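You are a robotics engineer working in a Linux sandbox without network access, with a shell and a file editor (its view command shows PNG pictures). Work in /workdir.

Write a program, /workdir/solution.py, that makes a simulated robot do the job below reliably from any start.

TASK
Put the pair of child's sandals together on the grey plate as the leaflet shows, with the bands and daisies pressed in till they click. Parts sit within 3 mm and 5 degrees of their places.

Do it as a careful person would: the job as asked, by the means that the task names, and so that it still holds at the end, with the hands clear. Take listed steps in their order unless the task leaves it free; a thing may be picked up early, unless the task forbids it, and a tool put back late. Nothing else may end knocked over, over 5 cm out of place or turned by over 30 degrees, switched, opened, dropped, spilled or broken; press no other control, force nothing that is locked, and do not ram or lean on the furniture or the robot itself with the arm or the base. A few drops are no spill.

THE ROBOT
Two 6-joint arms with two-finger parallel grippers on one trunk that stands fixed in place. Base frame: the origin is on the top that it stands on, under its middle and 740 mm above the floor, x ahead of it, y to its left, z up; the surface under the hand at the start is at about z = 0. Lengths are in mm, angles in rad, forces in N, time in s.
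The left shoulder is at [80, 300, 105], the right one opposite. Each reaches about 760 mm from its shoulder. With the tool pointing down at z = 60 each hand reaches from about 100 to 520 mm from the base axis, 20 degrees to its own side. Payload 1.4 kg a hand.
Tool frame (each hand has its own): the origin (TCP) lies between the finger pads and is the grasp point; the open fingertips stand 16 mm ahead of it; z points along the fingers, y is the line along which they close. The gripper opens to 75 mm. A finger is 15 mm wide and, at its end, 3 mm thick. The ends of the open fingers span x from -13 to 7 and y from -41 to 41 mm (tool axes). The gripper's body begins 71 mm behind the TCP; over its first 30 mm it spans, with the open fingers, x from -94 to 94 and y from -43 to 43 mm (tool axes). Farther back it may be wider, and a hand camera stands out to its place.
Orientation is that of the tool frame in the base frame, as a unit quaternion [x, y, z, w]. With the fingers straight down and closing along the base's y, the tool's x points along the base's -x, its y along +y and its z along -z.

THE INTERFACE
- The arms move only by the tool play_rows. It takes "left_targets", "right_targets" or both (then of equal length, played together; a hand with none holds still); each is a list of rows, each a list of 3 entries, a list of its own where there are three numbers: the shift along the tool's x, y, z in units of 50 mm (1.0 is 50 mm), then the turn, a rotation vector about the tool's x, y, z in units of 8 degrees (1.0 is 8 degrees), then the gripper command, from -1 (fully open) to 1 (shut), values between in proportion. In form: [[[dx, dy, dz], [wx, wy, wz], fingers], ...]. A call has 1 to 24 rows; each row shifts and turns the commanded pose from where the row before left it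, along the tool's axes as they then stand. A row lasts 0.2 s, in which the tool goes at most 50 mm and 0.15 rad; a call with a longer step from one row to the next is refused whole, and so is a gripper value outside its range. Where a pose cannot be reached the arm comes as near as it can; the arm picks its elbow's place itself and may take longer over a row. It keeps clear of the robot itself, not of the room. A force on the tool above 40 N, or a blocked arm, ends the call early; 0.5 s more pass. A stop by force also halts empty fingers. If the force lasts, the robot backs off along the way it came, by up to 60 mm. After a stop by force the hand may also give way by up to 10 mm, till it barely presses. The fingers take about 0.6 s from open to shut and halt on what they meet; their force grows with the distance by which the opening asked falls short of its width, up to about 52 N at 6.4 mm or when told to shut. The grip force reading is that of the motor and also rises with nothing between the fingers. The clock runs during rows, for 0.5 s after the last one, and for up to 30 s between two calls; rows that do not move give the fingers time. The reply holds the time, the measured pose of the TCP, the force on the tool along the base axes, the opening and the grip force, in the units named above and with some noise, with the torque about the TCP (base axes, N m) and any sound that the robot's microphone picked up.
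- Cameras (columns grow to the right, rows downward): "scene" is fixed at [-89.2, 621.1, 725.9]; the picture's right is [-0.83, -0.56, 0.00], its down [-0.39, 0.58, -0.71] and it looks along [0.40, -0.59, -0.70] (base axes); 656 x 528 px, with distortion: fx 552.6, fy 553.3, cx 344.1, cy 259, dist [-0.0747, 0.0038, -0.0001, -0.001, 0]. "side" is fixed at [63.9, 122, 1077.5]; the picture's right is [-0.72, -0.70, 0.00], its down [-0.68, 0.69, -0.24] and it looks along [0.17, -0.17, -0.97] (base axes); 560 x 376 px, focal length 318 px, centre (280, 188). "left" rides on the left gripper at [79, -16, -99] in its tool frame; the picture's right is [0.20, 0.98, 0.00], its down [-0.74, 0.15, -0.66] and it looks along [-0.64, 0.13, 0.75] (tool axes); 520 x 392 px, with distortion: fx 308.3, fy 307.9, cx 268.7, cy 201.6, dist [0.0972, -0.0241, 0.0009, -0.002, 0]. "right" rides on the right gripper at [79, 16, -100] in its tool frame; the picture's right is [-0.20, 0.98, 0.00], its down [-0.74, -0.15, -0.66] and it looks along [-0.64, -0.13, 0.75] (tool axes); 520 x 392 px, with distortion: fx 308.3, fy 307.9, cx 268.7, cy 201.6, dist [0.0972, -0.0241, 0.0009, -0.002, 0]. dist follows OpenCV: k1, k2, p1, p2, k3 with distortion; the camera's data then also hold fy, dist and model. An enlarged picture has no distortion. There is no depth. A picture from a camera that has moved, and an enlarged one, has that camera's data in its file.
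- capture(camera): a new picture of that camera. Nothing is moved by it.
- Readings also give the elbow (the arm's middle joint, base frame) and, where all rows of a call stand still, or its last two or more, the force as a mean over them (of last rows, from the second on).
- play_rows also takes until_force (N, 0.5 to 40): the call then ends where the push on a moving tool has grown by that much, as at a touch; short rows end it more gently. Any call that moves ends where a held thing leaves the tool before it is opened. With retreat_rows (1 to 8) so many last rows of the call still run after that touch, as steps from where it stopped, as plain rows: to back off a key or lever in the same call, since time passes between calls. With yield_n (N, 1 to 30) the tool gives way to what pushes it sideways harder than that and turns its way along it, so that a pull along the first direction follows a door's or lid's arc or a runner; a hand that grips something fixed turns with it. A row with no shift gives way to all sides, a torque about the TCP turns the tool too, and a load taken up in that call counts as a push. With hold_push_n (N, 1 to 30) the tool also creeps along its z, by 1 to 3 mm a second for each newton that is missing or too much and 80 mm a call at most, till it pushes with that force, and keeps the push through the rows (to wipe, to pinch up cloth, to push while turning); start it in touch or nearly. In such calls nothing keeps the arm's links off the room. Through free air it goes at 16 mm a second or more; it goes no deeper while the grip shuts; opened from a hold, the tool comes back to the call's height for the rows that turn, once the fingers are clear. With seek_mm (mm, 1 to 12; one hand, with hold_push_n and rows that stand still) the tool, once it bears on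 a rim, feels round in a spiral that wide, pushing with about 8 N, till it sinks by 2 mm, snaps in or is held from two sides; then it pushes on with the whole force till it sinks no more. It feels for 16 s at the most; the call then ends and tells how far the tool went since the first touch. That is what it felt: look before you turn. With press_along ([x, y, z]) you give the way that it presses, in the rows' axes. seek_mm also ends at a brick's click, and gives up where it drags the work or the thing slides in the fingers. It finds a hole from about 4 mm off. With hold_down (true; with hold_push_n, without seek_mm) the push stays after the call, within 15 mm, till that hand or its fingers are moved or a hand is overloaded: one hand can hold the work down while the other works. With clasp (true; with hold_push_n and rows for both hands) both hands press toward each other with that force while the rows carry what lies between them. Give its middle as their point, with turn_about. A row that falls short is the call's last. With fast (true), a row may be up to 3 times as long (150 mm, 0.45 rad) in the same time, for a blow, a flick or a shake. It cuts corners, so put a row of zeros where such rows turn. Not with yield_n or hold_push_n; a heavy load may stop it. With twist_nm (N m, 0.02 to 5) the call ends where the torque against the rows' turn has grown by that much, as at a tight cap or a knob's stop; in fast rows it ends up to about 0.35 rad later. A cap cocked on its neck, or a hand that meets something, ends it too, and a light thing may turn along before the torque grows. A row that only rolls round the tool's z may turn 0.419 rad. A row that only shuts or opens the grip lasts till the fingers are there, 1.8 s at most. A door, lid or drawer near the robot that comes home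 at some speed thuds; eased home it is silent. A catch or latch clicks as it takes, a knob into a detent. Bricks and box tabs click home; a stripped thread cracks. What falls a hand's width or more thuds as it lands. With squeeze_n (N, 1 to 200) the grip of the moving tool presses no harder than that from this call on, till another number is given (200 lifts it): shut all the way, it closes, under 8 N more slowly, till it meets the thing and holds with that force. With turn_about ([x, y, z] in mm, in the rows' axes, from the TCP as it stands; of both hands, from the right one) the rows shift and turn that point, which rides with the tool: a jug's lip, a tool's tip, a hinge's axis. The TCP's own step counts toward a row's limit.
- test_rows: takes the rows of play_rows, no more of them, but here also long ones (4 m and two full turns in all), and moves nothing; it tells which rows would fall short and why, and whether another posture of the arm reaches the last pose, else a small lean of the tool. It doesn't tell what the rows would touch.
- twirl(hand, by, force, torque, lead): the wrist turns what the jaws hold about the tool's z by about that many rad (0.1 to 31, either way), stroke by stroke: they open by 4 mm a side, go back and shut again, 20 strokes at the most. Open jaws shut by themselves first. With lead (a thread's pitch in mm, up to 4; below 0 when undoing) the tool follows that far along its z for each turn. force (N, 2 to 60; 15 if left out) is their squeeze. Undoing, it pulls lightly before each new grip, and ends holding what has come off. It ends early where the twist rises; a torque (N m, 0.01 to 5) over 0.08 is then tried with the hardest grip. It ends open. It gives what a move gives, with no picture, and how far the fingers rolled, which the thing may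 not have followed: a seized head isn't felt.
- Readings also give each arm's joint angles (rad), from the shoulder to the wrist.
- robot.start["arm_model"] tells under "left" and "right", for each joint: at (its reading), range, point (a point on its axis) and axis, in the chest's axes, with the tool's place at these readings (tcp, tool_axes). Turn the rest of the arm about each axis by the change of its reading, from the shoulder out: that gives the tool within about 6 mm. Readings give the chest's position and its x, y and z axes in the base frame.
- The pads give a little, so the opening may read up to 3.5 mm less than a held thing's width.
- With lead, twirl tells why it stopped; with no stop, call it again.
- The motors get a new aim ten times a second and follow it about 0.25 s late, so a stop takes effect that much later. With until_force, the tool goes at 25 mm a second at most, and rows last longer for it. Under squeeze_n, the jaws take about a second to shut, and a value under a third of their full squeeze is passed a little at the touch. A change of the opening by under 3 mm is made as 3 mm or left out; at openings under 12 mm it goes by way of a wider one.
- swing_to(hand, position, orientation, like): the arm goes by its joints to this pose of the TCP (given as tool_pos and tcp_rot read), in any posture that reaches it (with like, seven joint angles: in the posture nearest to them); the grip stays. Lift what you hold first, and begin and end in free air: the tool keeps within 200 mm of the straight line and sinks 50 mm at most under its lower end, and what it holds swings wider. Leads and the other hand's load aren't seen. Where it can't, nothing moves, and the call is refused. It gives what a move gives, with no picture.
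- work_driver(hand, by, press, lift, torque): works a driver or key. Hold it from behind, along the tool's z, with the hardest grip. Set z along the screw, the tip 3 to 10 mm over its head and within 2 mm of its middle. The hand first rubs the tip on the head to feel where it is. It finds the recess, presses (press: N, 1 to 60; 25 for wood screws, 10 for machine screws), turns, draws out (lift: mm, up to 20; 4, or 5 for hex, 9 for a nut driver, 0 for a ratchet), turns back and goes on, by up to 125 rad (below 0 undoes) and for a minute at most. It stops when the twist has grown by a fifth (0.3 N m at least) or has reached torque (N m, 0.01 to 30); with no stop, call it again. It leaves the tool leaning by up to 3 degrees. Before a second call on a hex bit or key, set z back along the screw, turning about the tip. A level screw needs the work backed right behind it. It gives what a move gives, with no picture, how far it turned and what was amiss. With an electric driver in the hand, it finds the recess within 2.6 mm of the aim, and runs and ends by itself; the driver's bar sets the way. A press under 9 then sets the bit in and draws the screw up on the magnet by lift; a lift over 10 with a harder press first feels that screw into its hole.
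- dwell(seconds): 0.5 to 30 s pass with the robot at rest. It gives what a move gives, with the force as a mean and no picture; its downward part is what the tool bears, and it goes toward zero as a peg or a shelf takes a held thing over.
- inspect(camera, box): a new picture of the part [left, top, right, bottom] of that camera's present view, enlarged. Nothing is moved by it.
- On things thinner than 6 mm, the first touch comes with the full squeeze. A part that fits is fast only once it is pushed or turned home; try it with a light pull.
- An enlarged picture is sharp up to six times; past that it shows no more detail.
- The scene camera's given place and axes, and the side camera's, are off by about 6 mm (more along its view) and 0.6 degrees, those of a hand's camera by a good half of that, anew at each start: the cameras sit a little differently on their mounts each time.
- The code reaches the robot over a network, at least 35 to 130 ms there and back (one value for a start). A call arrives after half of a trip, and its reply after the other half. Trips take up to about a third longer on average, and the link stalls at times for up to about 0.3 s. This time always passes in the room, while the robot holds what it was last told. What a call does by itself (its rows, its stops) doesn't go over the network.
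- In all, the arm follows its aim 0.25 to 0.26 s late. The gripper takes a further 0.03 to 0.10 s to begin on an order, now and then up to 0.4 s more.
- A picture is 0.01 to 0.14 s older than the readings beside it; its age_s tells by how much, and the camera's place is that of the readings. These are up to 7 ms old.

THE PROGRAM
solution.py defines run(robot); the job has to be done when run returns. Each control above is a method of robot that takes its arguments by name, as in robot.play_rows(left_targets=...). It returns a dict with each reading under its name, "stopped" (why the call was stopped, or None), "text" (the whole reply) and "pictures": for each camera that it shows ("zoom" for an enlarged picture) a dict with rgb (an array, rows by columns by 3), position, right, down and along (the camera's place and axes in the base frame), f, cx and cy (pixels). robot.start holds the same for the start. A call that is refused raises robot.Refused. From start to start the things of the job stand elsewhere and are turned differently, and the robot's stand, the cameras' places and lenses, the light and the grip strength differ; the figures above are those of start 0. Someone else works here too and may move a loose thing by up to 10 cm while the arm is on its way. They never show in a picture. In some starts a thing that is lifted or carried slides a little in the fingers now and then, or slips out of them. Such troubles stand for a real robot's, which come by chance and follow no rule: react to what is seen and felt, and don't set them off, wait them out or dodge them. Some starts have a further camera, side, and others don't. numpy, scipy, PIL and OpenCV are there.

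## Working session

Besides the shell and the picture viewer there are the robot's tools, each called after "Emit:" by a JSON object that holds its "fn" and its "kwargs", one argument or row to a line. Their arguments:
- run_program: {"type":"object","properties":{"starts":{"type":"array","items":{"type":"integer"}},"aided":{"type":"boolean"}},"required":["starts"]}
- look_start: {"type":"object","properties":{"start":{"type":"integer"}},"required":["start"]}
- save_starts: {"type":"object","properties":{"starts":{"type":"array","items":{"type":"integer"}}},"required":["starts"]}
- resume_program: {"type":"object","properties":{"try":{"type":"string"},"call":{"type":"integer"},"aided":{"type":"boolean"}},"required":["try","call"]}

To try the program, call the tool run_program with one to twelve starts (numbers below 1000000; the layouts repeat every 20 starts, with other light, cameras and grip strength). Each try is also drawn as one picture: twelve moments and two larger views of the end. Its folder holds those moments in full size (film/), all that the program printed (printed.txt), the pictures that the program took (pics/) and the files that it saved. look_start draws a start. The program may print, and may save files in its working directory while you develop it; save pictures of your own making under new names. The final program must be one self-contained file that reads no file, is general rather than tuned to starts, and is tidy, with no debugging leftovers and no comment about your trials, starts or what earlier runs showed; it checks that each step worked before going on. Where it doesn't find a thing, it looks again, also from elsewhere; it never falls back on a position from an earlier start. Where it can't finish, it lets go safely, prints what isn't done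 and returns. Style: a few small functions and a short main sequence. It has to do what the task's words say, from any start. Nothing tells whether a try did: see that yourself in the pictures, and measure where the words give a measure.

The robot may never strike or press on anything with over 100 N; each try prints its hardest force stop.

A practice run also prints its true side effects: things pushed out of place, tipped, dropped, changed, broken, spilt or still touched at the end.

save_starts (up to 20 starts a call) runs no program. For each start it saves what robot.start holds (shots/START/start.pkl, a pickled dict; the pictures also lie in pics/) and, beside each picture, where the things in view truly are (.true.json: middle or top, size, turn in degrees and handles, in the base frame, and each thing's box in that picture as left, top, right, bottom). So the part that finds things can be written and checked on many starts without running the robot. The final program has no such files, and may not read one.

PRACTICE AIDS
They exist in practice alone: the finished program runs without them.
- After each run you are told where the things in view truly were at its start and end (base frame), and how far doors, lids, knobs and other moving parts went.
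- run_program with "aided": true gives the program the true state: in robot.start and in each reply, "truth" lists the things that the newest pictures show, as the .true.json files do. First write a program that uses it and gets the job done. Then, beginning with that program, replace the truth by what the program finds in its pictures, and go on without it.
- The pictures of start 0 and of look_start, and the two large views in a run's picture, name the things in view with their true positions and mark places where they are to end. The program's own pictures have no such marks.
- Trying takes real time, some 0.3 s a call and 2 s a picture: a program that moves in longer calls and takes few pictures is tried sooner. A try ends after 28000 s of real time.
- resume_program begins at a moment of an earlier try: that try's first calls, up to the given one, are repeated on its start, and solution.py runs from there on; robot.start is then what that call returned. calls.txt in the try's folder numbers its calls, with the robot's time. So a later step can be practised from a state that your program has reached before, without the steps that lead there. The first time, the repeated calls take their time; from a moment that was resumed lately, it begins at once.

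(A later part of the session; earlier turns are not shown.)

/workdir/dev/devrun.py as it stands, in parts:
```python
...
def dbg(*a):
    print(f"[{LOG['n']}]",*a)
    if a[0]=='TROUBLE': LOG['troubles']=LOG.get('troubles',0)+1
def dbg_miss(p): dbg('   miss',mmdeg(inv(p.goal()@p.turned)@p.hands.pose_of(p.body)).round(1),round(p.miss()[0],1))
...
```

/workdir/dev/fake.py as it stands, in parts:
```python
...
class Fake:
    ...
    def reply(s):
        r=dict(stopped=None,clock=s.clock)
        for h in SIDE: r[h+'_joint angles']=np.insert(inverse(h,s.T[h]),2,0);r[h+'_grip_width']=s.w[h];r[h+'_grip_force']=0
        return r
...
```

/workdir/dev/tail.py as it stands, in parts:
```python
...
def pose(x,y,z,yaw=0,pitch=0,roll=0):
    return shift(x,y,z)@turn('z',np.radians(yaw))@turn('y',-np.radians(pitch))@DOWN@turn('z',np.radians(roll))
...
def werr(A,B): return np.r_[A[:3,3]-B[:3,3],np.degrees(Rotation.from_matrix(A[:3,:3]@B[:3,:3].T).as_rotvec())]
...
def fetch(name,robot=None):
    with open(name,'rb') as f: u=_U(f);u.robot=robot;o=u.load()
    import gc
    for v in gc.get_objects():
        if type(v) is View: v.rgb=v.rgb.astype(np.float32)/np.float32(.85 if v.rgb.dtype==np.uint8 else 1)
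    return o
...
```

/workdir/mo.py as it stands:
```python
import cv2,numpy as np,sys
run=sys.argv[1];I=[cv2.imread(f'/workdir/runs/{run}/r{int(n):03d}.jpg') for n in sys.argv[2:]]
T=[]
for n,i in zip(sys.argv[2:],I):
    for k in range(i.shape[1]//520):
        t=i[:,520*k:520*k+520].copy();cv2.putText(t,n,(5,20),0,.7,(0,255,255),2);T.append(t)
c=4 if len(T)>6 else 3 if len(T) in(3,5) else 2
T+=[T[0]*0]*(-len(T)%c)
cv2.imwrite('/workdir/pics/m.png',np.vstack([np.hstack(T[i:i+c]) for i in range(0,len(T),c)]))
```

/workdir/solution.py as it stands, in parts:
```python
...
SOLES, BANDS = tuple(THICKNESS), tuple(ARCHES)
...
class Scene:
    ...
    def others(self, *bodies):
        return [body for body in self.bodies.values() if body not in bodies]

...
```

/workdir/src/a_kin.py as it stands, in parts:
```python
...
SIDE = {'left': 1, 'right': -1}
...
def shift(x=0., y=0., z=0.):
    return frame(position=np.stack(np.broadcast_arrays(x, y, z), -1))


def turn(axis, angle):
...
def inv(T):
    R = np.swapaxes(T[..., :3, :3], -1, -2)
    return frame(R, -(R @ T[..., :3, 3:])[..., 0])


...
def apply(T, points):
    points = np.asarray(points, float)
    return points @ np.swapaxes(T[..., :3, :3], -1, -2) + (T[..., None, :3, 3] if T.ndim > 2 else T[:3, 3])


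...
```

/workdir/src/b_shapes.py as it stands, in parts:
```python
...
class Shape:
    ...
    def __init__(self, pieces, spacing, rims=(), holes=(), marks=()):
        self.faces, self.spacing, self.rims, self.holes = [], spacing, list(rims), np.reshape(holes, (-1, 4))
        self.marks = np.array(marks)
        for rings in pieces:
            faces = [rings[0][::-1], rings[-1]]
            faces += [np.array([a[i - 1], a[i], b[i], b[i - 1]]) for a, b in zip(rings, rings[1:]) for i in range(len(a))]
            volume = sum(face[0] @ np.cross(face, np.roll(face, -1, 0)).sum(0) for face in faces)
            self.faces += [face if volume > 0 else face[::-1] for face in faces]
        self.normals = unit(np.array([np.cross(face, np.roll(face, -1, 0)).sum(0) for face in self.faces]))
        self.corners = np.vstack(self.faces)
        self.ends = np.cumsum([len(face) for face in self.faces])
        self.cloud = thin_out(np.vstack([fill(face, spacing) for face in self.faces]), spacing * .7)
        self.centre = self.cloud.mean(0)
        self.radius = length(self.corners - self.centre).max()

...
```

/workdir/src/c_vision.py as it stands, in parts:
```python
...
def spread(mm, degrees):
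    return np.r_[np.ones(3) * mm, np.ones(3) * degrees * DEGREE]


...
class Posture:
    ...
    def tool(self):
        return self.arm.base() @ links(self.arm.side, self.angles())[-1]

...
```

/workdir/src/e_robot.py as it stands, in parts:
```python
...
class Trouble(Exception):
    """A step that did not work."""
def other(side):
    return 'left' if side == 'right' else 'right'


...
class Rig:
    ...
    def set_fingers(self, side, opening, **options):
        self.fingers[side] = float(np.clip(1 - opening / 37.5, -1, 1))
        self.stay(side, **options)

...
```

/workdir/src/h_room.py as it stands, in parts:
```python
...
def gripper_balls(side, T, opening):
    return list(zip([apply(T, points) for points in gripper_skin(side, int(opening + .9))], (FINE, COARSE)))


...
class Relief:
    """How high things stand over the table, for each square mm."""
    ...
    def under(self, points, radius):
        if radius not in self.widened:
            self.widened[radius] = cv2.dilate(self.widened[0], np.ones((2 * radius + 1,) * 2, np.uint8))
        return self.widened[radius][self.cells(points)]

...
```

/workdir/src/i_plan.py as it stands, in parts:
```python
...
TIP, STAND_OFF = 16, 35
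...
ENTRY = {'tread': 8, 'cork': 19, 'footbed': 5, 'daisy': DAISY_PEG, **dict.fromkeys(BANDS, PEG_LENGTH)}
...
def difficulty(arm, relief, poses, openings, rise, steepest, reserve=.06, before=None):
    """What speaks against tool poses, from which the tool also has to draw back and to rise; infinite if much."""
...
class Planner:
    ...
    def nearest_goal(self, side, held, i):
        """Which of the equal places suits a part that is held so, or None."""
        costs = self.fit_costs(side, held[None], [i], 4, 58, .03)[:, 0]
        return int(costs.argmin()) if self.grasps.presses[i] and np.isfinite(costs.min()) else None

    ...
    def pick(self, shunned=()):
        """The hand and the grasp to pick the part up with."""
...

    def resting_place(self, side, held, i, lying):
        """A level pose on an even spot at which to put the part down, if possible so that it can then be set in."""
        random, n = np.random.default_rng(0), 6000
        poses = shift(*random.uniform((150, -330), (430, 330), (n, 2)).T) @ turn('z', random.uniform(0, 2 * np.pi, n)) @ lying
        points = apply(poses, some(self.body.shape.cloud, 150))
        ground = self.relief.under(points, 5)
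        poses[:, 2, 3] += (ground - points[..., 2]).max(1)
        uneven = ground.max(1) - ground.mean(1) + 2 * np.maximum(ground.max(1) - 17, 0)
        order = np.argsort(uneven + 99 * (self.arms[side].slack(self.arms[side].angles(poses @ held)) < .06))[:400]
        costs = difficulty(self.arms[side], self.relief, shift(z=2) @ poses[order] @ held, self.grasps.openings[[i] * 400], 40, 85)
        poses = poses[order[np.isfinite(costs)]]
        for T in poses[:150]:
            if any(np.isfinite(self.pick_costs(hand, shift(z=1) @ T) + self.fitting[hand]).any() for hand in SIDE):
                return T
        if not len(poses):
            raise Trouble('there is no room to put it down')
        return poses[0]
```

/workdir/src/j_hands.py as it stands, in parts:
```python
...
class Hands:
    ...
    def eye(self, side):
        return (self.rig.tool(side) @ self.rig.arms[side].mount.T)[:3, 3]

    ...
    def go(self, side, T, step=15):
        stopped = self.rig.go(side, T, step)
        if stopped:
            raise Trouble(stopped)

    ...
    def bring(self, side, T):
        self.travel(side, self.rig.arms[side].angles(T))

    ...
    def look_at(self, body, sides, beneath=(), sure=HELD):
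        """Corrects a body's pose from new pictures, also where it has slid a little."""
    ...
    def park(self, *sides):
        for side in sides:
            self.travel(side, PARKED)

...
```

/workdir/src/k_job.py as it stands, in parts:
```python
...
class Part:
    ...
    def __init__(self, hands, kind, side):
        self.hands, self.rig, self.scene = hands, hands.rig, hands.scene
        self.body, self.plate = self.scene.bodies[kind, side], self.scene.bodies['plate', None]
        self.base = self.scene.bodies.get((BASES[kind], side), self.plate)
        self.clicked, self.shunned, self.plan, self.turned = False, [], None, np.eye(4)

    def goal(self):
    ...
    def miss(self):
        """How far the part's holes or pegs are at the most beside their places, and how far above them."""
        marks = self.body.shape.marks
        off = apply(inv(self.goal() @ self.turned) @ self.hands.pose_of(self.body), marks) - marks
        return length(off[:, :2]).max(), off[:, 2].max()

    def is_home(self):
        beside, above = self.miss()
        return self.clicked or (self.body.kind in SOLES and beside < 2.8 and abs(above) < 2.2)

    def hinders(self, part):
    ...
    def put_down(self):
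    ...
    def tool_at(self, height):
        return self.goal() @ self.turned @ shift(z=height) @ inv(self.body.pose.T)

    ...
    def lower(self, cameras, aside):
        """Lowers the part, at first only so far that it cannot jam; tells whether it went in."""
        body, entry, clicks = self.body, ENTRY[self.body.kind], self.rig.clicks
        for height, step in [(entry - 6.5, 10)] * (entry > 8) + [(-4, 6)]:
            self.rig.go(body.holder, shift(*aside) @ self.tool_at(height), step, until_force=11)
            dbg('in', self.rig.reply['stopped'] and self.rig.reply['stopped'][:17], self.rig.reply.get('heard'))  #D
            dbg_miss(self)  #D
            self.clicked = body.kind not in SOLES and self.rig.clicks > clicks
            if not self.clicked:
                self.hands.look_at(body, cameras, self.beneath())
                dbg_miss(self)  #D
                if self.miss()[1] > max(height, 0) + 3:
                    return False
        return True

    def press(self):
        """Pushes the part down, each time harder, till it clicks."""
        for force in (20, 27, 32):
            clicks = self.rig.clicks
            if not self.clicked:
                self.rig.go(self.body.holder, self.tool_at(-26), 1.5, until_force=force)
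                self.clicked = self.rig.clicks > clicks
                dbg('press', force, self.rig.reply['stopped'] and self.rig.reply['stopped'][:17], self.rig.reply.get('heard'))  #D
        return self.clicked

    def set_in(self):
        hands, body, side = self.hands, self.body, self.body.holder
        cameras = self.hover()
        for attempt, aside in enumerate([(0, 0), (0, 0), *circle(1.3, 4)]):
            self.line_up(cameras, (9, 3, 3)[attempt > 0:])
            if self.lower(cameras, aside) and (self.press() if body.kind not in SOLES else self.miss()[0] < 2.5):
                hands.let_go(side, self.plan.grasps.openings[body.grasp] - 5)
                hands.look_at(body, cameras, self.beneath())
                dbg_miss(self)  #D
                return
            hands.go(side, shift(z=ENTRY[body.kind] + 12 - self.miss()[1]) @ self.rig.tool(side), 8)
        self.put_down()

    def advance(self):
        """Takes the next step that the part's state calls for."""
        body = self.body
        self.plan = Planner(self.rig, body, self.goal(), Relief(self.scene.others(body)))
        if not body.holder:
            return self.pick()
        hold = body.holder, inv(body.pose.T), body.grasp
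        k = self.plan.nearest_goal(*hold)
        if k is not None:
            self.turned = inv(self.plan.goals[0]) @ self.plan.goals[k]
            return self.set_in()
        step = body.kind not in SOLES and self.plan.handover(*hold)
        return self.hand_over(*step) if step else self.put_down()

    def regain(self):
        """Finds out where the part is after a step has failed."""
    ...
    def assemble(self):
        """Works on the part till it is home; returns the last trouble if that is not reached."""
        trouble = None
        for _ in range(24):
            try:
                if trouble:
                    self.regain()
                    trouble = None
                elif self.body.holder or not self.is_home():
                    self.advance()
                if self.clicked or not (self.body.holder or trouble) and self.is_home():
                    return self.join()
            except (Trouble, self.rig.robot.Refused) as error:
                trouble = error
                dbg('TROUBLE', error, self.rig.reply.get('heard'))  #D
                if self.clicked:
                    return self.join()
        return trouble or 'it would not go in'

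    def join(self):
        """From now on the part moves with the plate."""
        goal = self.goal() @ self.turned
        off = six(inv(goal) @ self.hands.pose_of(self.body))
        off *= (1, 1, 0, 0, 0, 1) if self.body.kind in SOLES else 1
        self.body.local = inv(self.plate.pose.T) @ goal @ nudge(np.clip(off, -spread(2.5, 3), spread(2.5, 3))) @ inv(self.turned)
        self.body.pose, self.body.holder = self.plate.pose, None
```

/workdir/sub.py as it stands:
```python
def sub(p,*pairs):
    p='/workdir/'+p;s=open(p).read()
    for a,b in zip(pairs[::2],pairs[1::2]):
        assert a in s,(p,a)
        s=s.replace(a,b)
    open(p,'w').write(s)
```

View /workdir/pics/m.png

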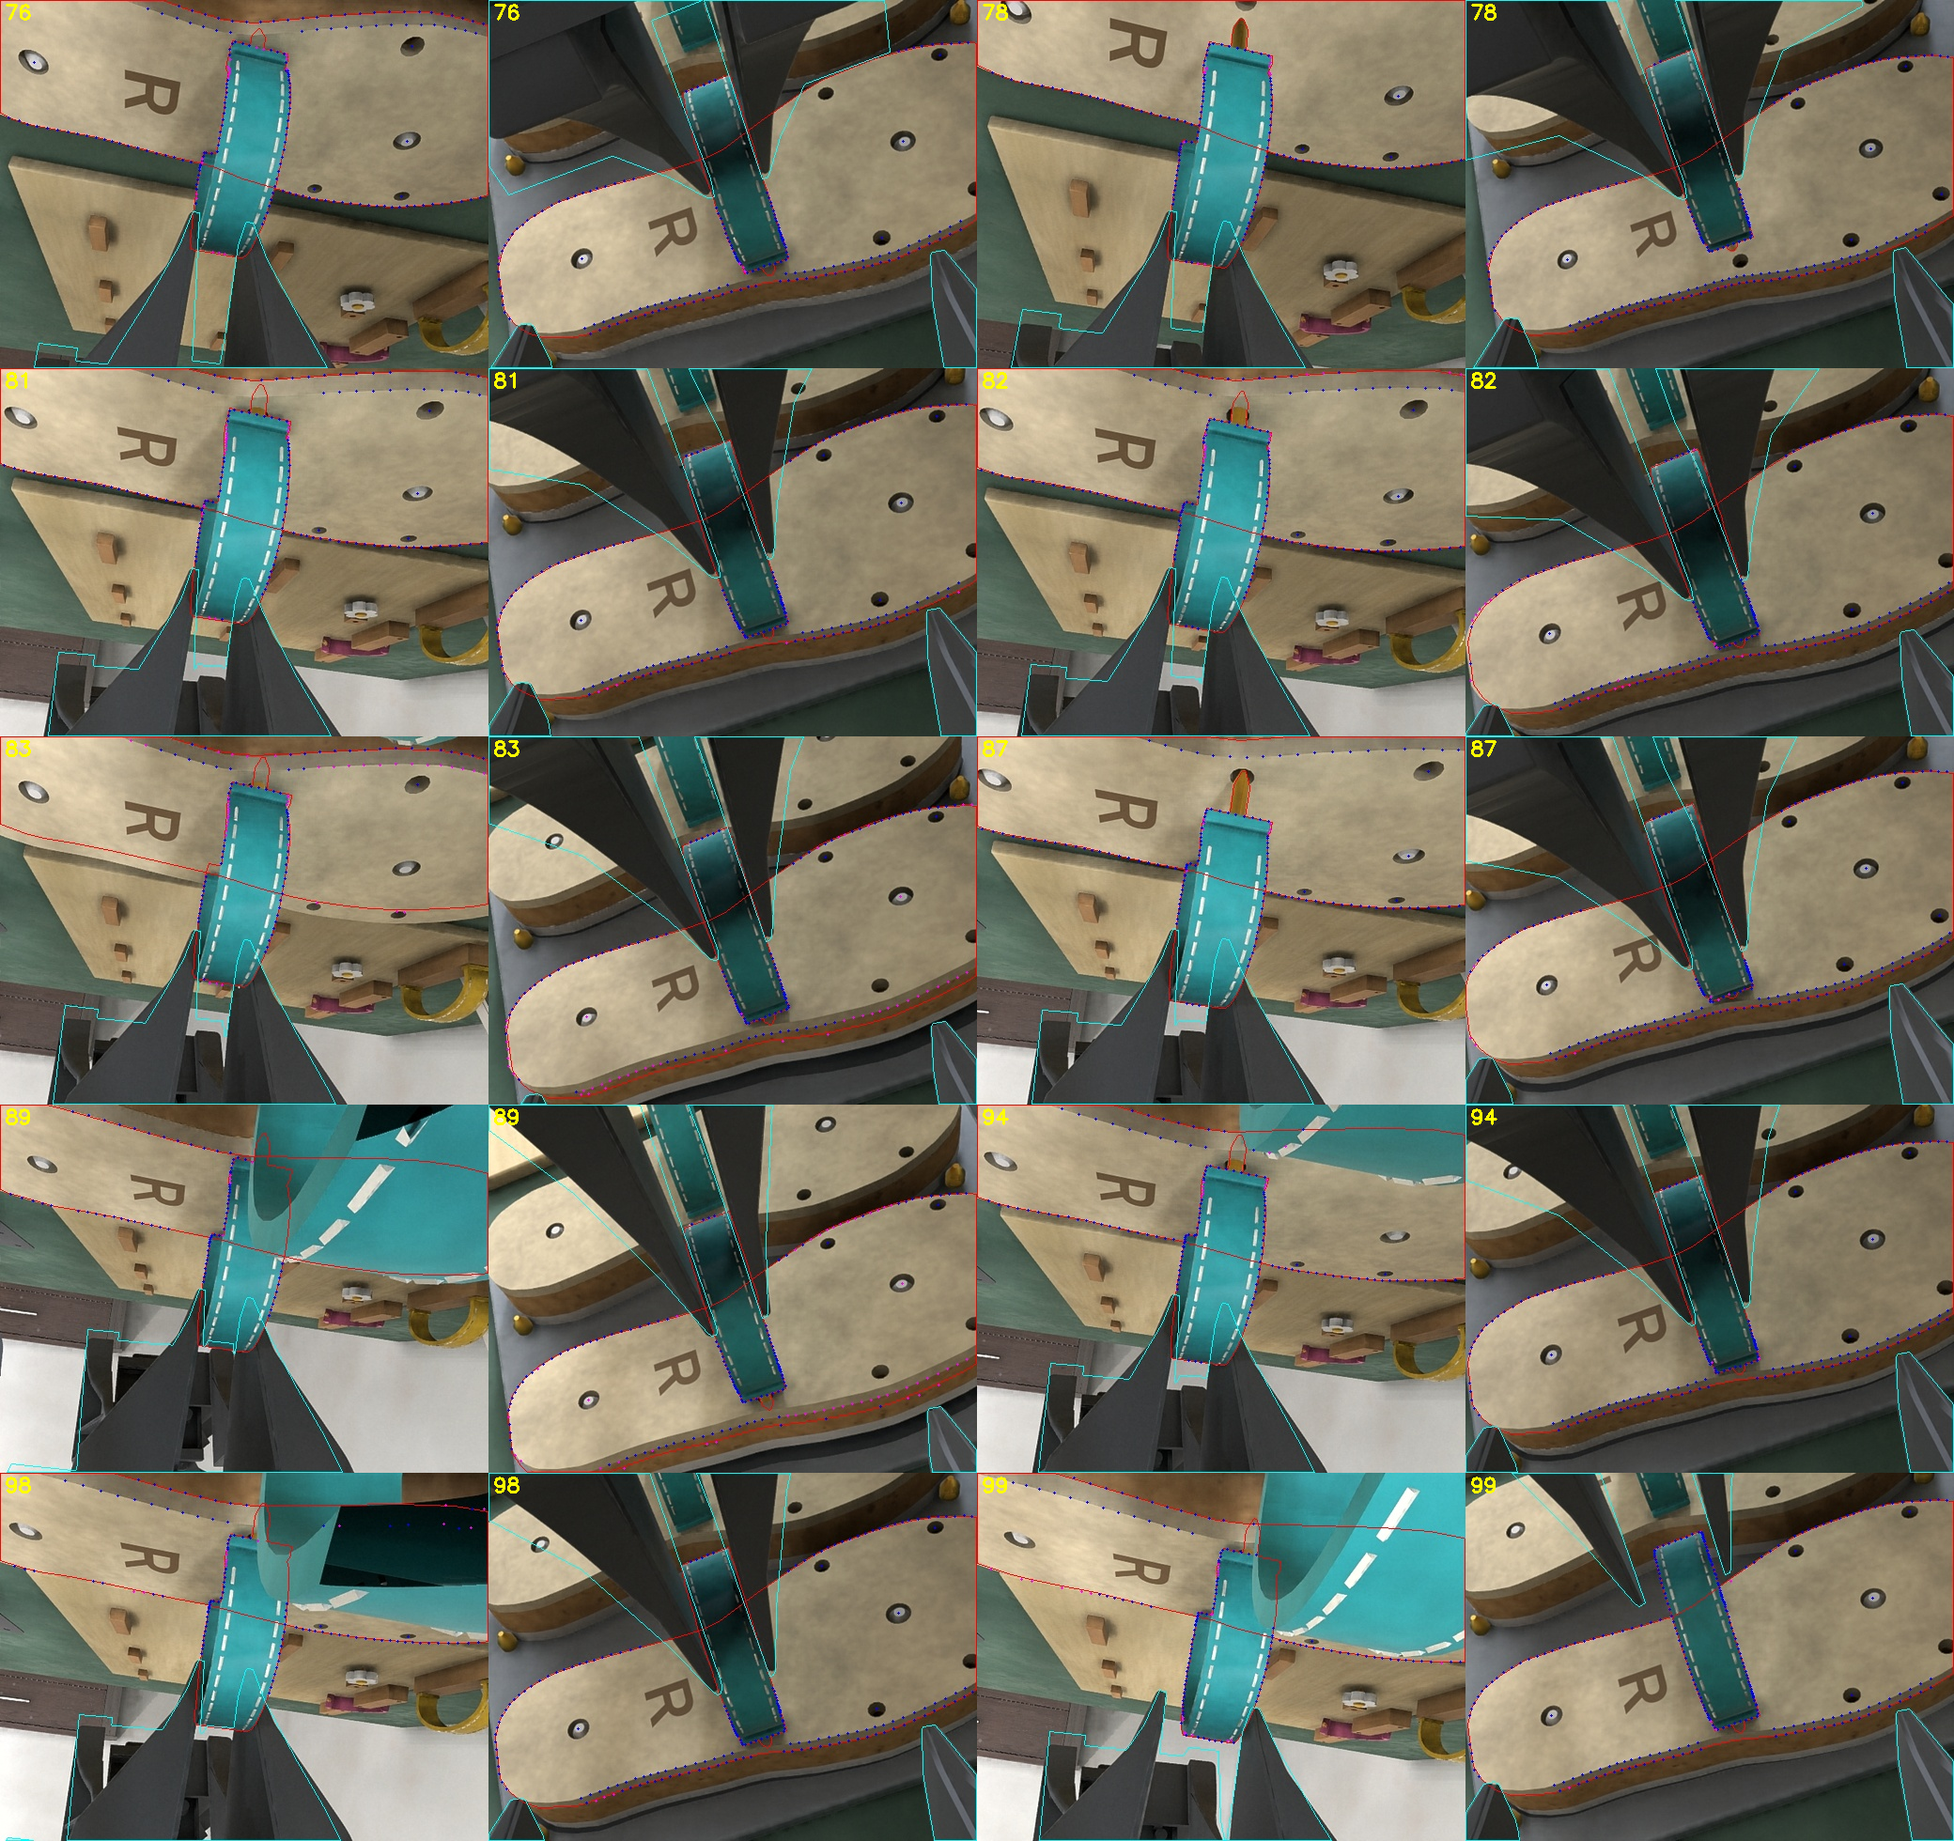

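```bash
cd /workdir; python mo.py 033_start4 136 137 138 139; cat > dev/v13.py <<'E'
from lib import *
import re
for run,ns in (('033_start5',(76,81,85,98)),):
    for n in ns:
        sc,views,body,beneath,sure,truth=fetch(f'/workdir/runs/{run}/s{n:03d}.pkl')
        P=views[0].postures[body.holder];T=P.tool();R=Relief(sc.others(body))
        g=gripper_balls(body.holder,T,16)[1][0]
        print(n,'tilt',np.degrees(np.arccos(-T[2,2])).round(),'xz',T[2,0].round(2),'clear',[(g[:,2]-R.under(g,r)).min().round(1) for r in (0,5,10)],[ (t['name'],t['centre']) for t in truth if 'instep' in t['name']])
E
cd dev; python v13.py
```

```text
76 tilt 24.0 xz -0.41 clear [np.float64(44.3), np.float64(41.8), np.float64(39.7)] [('instep band', [260.0, -16.0, 51.0]), ('instep band', [260.0, -125.0, 52.0])]
81 tilt 36.0 xz -0.59 clear [np.float64(12.0), np.float64(9.4), np.float64(7.0)] [('instep band', [260.0, -16.0, 51.0]), ('instep band', [261.0, -127.0, 52.0])]
85 tilt 40.0 xz -0.64 clear [np.float64(3.7), np.float64(-0.6), np.float64(-2.7)] [('instep band', [260.0, -16.0, 51.0]), ('instep band', [262.0, -123.0, 52.0])]
98 tilt 44.0 xz -0.7 clear [np.float64(-12.0), np.float64(-15.2), np.float64(-17.7)] [('instep band', [261.0, -19.0, 51.0]), ('instep band', [263.0, -125.0, 52.0])]
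```

View /workdir/pics/m.png

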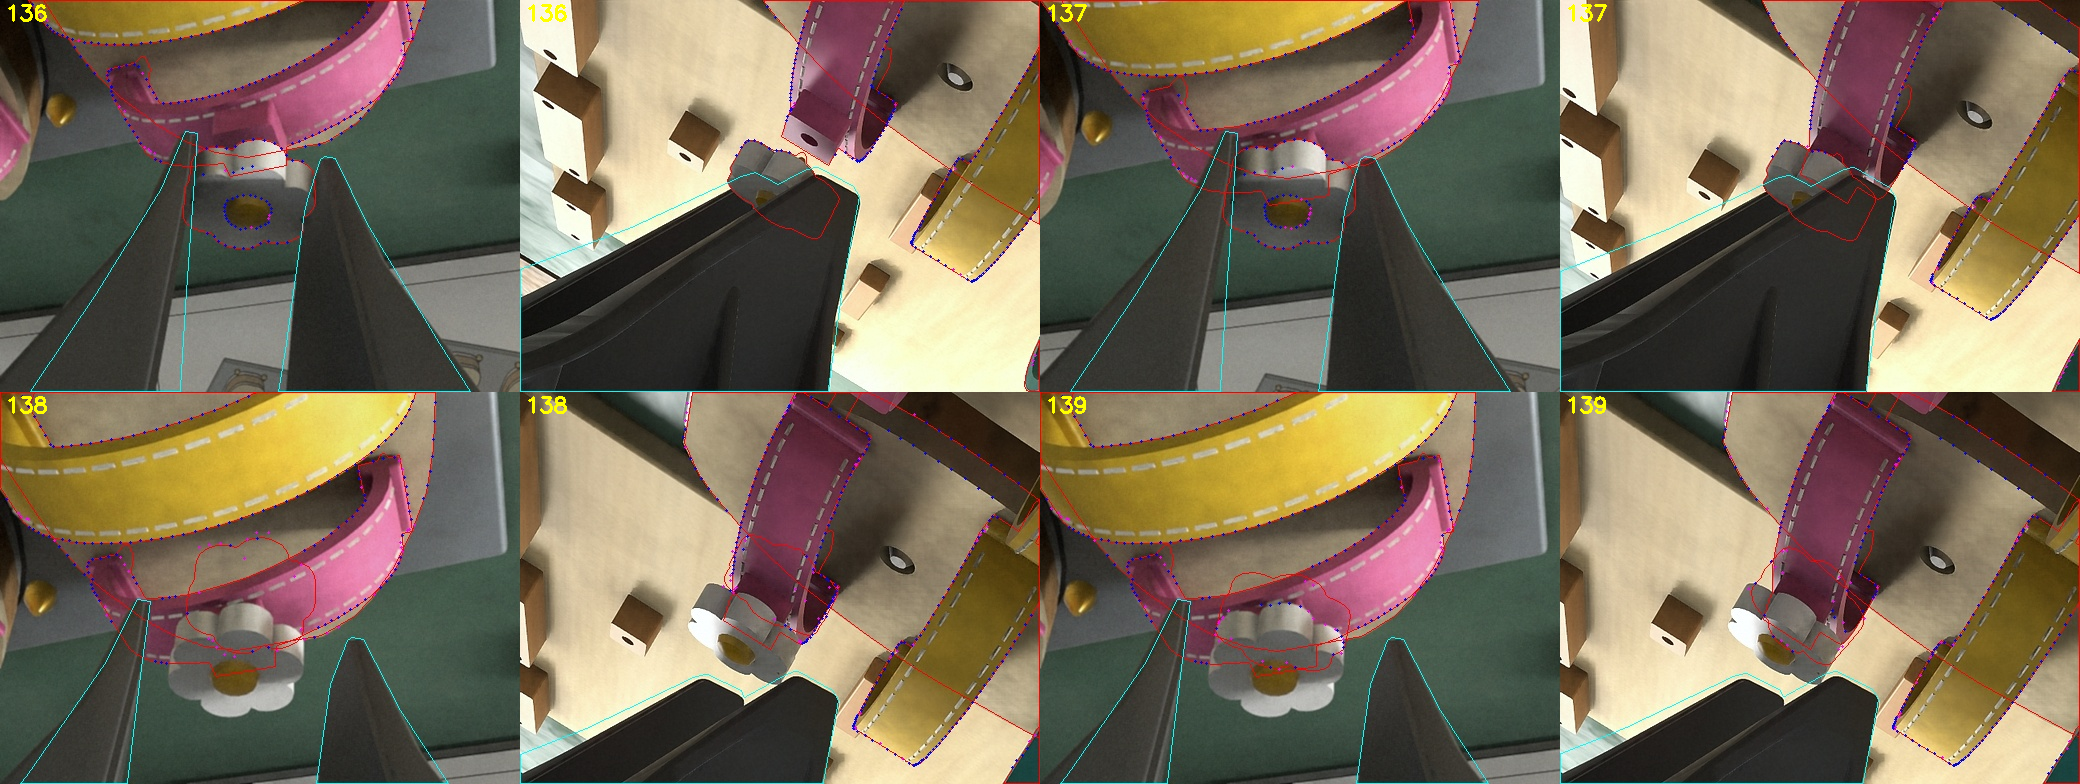

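```bash
cd /workdir; python - <<'E'
from sub import sub
sub('src/k_job.py',
'''        self.clicked, self.shunned, self.plan, self.turned = False, [], None, np.eye(4)
''','''        self.clicks_before, self.shunned, self.plan, self.turned, self.pressed = np.inf, [], None, np.eye(4), 0
''',
'''    def is_home(self):
        beside, above = self.miss()
        return self.clicked or (self.body.kind in SOLES and beside < 2.8 and abs(above) < 2.2)
''','''    def clicked(self):
        return self.body.kind not in SOLES and self.rig.clicks > self.clicks_before

    def stands_in(self, proud):
        beside, above = self.miss()
        return not self.body.holder and beside < 2.8 and -2.2 < above < proud

    def is_home(self):
        return self.stands_in(2.2) if self.body.kind in SOLES else self.clicked() and not self.body.holder
''',
'''        body, entry, clicks = self.body, ENTRY[self.body.kind], self.rig.clicks
''','''        body, entry = self.body, ENTRY[self.body.kind]
''',
'''            self.clicked = body.kind not in SOLES and self.rig.clicks > clicks
            if not self.clicked:
                self.hands.look_at(body, cameras, self.beneath())
                dbg_miss(self)  #D
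                if self.miss()[1] > max(height, 0) + 3:
                    return False
        return True

    def press(self):
        """Pushes the part down, each time harder, till it clicks."""
        for force in (20, 27, 32):
            clicks = self.rig.clicks
            if not self.clicked:
                self.rig.go(self.body.holder, self.tool_at(-26), 1.5, until_force=force)
                self.clicked = self.rig.clicks > clicks
                dbg('press', force, self.rig.reply['stopped'] and self.rig.reply['stopped'][:17], self.rig.reply.get('heard'))  #D
        return self.clicked
''','''            if self.clicked():
                return True
            self.hands.look_at(body, cameras, self.beneath())
            dbg_miss(self)  #D
            if self.miss()[1] > max(height, 0) + 3:
                return False
        return self.miss()[0] < 2.5

    def press(self):
        """Pushes the part down with the shut fingertips, each time harder, till it clicks."""
        hands, body = self.hands, self.body
        side, touch = self.plan.pressing()

        def tips_at(height):
            return shift(*apply(body.pose.T, body.shape.crown) + (0, 0, height)) @ touch

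        hands.park(other(side))
        self.rig.set_fingers(side, 0, squeeze_n=12)
        hands.bring(side, tips_at(30))
        self.pressed += 1
        for force in (20, 26, 30):
            for height in (12, 4):
                hands.look_at(body, [side], self.beneath(), spread(1, 1.5))
                hands.go(side, tips_at(height))
            dbg('over', werr(self.rig.tool(side), tips_at(4)), self.rig.reply[side + '_ft_force'])  #D
            self.rig.go(side, tips_at(-26), 1.5, until_force=force)
            dbg('press', side, force, self.rig.reply['stopped'] and self.rig.reply['stopped'][:17], self.rig.reply.get('heard'), werr(self.rig.tool(side), tips_at(0)), self.rig.reply[side + '_ft_force'])  #D
            self.rig.go(side, tips_at(25))
            if self.clicked():
                break
        hands.look_at(body, [side], self.beneath())
        dbg_miss(self)  #D
''',
'''            if self.lower(cameras, aside) and (self.press() if body.kind not in SOLES else self.miss()[0] < 2.5):
''','''            if self.lower(cameras, aside):
''',
'''            hands.go(side, shift(z=ENTRY[body.kind] + 12 - self.miss()[1]) @ self.rig.tool(side), 8)
        self.put_down()
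''','''            hands.go(side, shift(z=ENTRY[body.kind] + 12 - self.miss()[1]) @ self.rig.tool(side), 8)
            if self.plan.nearest_goal(side, inv(body.pose.T), body.grasp) is None:
                return
        self.put_down()
''',
'''        if not body.holder:
            return self.pick()
''','''        if not body.holder:
            ready = body.kind not in SOLES and self.stands_in(max(3.5, ENTRY[body.kind] / 2)) and self.pressed < 2 * len(self.shunned)
            return self.press() if ready else self.pick()
''',
'''        trouble = None
        for _ in range(24):
            try:
                if trouble:
                    self.regain()
                    trouble = None
                elif self.body.holder or not self.is_home():
                    self.advance()
                if self.clicked or not (self.body.holder or trouble) and self.is_home():
                    return self.join()
            except (Trouble, self.rig.robot.Refused) as error:
                trouble = error
                dbg('TROUBLE', error, self.rig.reply.get('heard'))  #D
                if self.clicked:
                    return self.join()
        return trouble or 'it would not go in'
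''','''        trouble, self.clicks_before = None, self.rig.clicks
        for _ in range(24):
            try:
                self.regain() if trouble else self.advance()
                trouble = None
            except (Trouble, self.rig.robot.Refused) as error:
                trouble = error
                dbg('TROUBLE', error, self.rig.reply.get('heard'))  #D
            if self.is_home() and (self.clicked() or not trouble):
                return self.join()
        return trouble or 'it would not go in'
''')
sub('src/b_shapes.py',
'''        self.centre = self.cloud.mean(0)
''','''        self.centre, self.crown = self.cloud.mean(0), np.array([0, 0, self.corners[:, 2].max()])
''')
sub('src/i_plan.py',
'''    def resting_place(''','''    def pressing(self):
        """The hand to push the part down with, and its upright pose around the fingertips."""
        touches = turn('z', np.arange(24) * np.pi / 12) @ turn('y', np.pi) @ shift(z=-TIP)
        crown = apply(self.body.pose.T, self.body.shape.crown)
        costs = {side: difficulty(self.arms[side], self.relief, shift(*crown) @ touches, np.zeros(24), 30, 10)
                 - SIDE[side] * crown[1] / 300 for side in SIDE}
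        side = min(SIDE, key=lambda side: costs[side].min())
        if np.isinf(costs[side].min()):
            raise Trouble('no hand reaches it')
        return side, touches[costs[side].argmin()]

    def resting_place(''')
E
echo '{"cp":["033_start5",428],"last":9}' > dev/cfg.json; ./build.sh dev/tail.py dev/devrun.py
```

```text
(no output)
```

Emit:
{"fn": "resume_program", "kwargs": {
  "try": "runs/033_start5",
  "call": 428,
  "aided": true
}}

```text
start 5: the program ran to its end; ended at 648 s after 148 calls; force stops 0; side effects: none; picture: runs/034_start5/film.png
truly, at the start (base frame, mm): sandal assembly plate middle [267.0, -71.0, 8.0], turned -89.0 degrees; left sandal tread middle [188.0, 54.0, 25.0], turned 35.0 degrees; left cork platform middle [257.0, 211.0, 23.0], turned 1.0 degrees; left footbed middle [256.0, 311.0, 19.0], turned 1.0 degrees; right sandal tread middle [296.0, -215.0, 25.0], turned 7.0 degrees; right cork platform middle [274.0, -365.0, 23.0], turned 1.0 degrees; right footbed middle [275.0, -465.0, 19.0], turned 1.0 degrees; instep band middle [407.0, 365.0, 13.0], turned -132.0 degrees; middle band middle [436.0, 109.0, 32.0], turned 1.0 degrees; left toe band middle [545.0, 198.0, 8.0], turned 82.0 degrees; daisy stud middle [348.0, 69.0, 15.0], turned -19.0 degrees; instep band middle [463.0, -466.0, 20.0], turned -19.0 degrees; middle band middle [450.0, -258.0, 32.0], turned 1.0 degrees; right toe band middle [453.0, -415.0, 15.0], turned -40.0 degrees; daisy stud middle [394.0, -294.0, 15.0], turned 7.0 degrees; right sandal parts board middle [316.0, -365.0, 11.0], turned -89.0 degrees
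truly, at the end (base frame, mm): sandal assembly plate middle [267.0, -71.0, 8.0], turned -89.0 degrees; left sandal tread middle [266.0, -20.0, 21.0], turned 1.0 degrees; left cork platform middle [266.0, -20.0, 21.0], turned 1.0 degrees; left footbed middle [266.0, -21.0, 31.0], turned 1.0 degrees; right sandal tread middle [267.0, -121.0, 21.0], turned 0.0 degrees; right cork platform middle [266.0, -121.0, 21.0], turned 0.0 degrees; right footbed middle [266.0, -121.0, 31.0], turned 0.0 degrees; instep band middle [260.0, -16.0, 51.0], turned -179.0 degrees; middle band middle [300.0, -19.0, 43.0], turned 1.0 degrees; left toe band middle [545.0, 198.0, 8.0], turned 82.0 degrees; daisy stud middle [348.0, 69.0, 15.0], turned -19.0 degrees; instep band middle [260.0, -125.0, 51.0], turned 0.0 degrees; middle band middle [450.0, -258.0, 32.0], turned 1.0 degrees; right toe band middle [453.0, -414.0, 16.0], turned 39.0 degrees; daisy stud middle [394.0, -294.0, 15.0], turned 7.0 degrees; duster middle [214.0, 455.0, 19.0], its own corners [[283.0, 500.0, 1.0], [262.0, 426.0, 18.0], [124.0, 404.0, 1.0], [127.0, 486.0, 11.0]], 24% lying open
125 [-0.1, -0.3, -0.0, -0.0, -0.0, 0.0]
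[513]    miss [-0.   0.3  0.6  0.1 -0.4 -0.2] 0.4
== checkpoint 512 (8, 'middle', 'left') t=577
[513] pick middle left left [ 0.   0.  30.8] 16.0 tilt 16.0 at [430. 107.  22.  -1.  -0.   0.]
[519]  refine 16 middle 0.98/129 [0.7, 0.8, -0.2, 0.3, 0.1, 0.4]
[522]  refine 17 middle 0.95/122 [-0.1, 0.7, -0.2, -0.0, -0.1, 0.3]
[524] closed in [ 0.02 -0.11 -1.65 -0.11  0.31 -0.44] None
[526] grip left width 15.3 for 16.0 force 29.9
[529]  refine 18 middle 0.97/66 [0.2, -0.7, 2.1, 1.0, -0.1, 1.2]
[536]  refine 19 middle 0.91/134 [-2.3, -1.8, -0.4, -0.9, 0.8, -1.5] | footbed 0.87/279 [-0.6, 0.4, 0.4, -0.1, -0.1, 0.2] | instep 0.84/220 
[536]    miss [-2.3  0.2 34.7 -0.4  1.5 -2.3] 3.9
[540]  refine 20 middle 0.91/125 [0.4, 0.4, 0.2, 0.3, -0.0, 0.3] | footbed 0.89/273 [-0.1, -0.2, -0.3, -0.1, -0.1, 0.0] | instep 0.86/222 
[540]    miss [ 2.2  0.7 21.7  0.2  0.2  0.1] 2.3
[544]  refine 21 middle 0.89/123 [0.4, 0.2, -0.2, 0.0, -0.1, 0.2] | footbed 0.88/241 [0.1, -0.1, -0.0, 0.0, -0.0, 0.0] | instep 0.85/218 
[544]    miss [ 0.8 -0.1 15.2  0.1 -0.   0.1] 0.9
[548] in None None
[548]    miss [-0.1 -0.3  3.8  0.2 -0.3 -0. ] 0.3
[550]  refine 22 middle 0.85/117 [-0.1, 0.2, 0.2, 0.9, 0.2, 0.0] | footbed 0.86/212 [-0.4, -0.0, -0.5, -0.1, 0.1, 0.0] | instep 0.82/208 
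[550]    miss [ 0.1 -0.1  4.5  1.1 -0.3 -0. ] 0.2
[552] in None None
[552]    miss [ 1.4  0.9  1.2  0.1 -0.7  0.1] 1.8
[554]  refine 23 middle 0.84/120 [-0.9, -1.0, -0.1, -0.2, 0.1, -0.2] | footbed 0.86/210 [-0.0, -0.2, -0.0, -0.1, 0.1, 0.0] | instep 0.83/212 
[554]    miss [ 0.5 -0.   1.3 -0.1 -0.7 -0.1] 0.7
[559]  refine 24 middle 0.89/228 [0.3, 0.2, 1.2, 0.3, 0.3, 0.1] | footbed 0.88/227 [0.2, 0.2, 0.7, 0.1, -0.1, -0.1] | instep 0.86/219 
[559]    miss [ 0.6  0.   1.6  0.1 -0.4  0. ] 0.7
[565]  refine 25 middle 0.98/112 [0.8, 0.2, 0.0, -0.1, 0.5, -0.1] | footbed 1.00/84 [0.8, 0.3, -0.1, 0.1, 0.1, -0.2] | instep 0.99/150 
[568]  refine 26 middle 0.94/102 [0.2, -0.1, -0.3, 0.0, -0.0, 0.1] | footbed 1.00/83 [0.2, -0.1, -0.3, 0.0, 0.1, 0.1] | instep 0.92/114 
[570] over [ 1.24  0.31  1.3   0.03 -0.01 -0.  ] [-0.4, -0.2, 1.2]
[571] HEARD snap
[571] press right 20 stopped in row 14 snap [-2.13  0.03 -2.68  1.09  0.34 -0.23] [-2.7, -3.8, 1.2]
[574]  refine 27 middle 0.93/108 [-0.2, 1.2, -1.0, -0.2, -0.4, -0.3] | footbed 1.00/84 [-0.4, 1.0, 0.3, 0.0, -0.1, 0.0] | instep 0.95/119 
[574]    miss [ 0.7  0.4  0.4 -0.2 -0.4 -0.2] 0.9
== checkpoint 573 end t=644
clicks 3 troubles 0
```

```bash
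cd /workdir; sed -n 14,42p runs/034_start5/printed.txt | cut -c1-170; python mo.py 034_start5 13 14 15 25 26 27
```

```text
[473]  refine 7 instep 0.97/158 [-0.9, -0.5, 1.5, -1.1, 0.2, -0.2] | footbed 1.00/414 [1.3, -1.3, -0.1, -0.3, -0.2, -0.2]
[473]    miss [-3.1 -0.5 40.1 -1.2  0.8 -0.6] 3.6
[477]  refine 8 instep 0.92/152 [0.9, 0.4, 0.2, 0.4, -0.1, 0.1] | footbed 1.00/465 [-0.4, -0.0, 0.0, -0.1, -0.0, 0.1]
[477]    miss [-0.2  1.7 21.3  0.6  0.1 -0.3] 1.8
[481]  refine 9 instep 0.95/160 [0.2, 0.7, -1.1, 0.1, 0.1, 0.0] | footbed 1.00/435 [0.4, -0.0, 0.7, -0.0, -0.0, -0.1]
[481]    miss [-0.3  0.  12.   0.2  0.2 -0. ] 0.4
[483]    miss [ 0.7  0.6 16.3  0.1 -0.1  0.5] 1.1
[487] in None None
[487]    miss [ 0.7  0.6  5.1  0.2 -0.1  0.2] 1.1
[489]  refine 10 instep 0.94/160 [-1.0, -0.9, 0.2, -0.3, 0.1, -0.1] | footbed 0.99/432 [-0.0, 0.2, -0.3, 0.0, 0.0, -0.0]
[489]    miss [-0.2 -0.4  5.6 -0.2 -0.   0.1] 0.5
[491] in None None
[491]    miss [-0.7 -0.1 -1.  -0.1  0.1  0.1] 0.8
[493]  refine 11 instep 0.94/150 [0.1, -0.7, 1.4, -0.1, -0.2, -0.0] | footbed 0.99/417 [-0.5, -0.7, -1.1, -0.0, 0.1, 0.0]
[493]    miss [-0.2 -0.2  1.4 -0.2 -0.3  0. ] 0.3
[498]  refine 12 instep 0.95/266 [0.1, 0.5, 1.3, -0.1, 0.5, 0.2] | footbed 0.99/420 [0.0, 0.5, 1.2, -0.0, 0.0, 0.0]
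[498]    miss [-0.1 -0.2  1.5 -0.2  0.2  0.2] 0.3
[504]  refine 13 instep 0.95/122 [0.5, 0.3, -0.4, 0.5, -0.6, -0.0] | footbed 1.00/135 [0.3, 0.4, -0.3, 0.2, -0.0, 0.0]
[507]  refine 14 instep 0.91/117 [-0.4, 0.2, 0.2, 0.2, 0.1, -0.0] | footbed 1.00/130 [-0.3, 0.1, -0.1, 0.1, 0.1, -0.0]
[509] over [ 0.37  0.39  0.58 -0.17 -0.12  0.18] [-0.5, 0.3, 1.1]
[510] HEARD snap
[510] press right 20 stopped in row 12 snap [-1.77  0.91 -3.91  0.78  0.01  0.24] [-0.9, -2.9, 7.1]
[513]  refine 15 instep 0.94/118 [-0.1, 0.0, -1.3, -0.1, -0.0, -0.3] | footbed 0.99/125 [-0.1, -0.3, -0.0, -0.0, -0.0, 0.0]
[513]    miss [-0.   0.3  0.6  0.1 -0.4 -0.2] 0.4
== checkpoint 512 (8, 'middle', 'left') t=577
[513] pick middle left left [ 0.   0.  30.8] 16.0 tilt 16.0 at [430. 107.  22.  -1.  -0.   0.]
[519]  refine 16 middle 0.98/129 [0.7, 0.8, -0.2, 0.3, 0.1, 0.4]
[522]  refine 17 middle 0.95/122 [-0.1, 0.7, -0.2, -0.0, -0.1, 0.3]
[524] closed in [ 0.02 -0.11 -1.65 -0.11  0.31 -0.44] None
```

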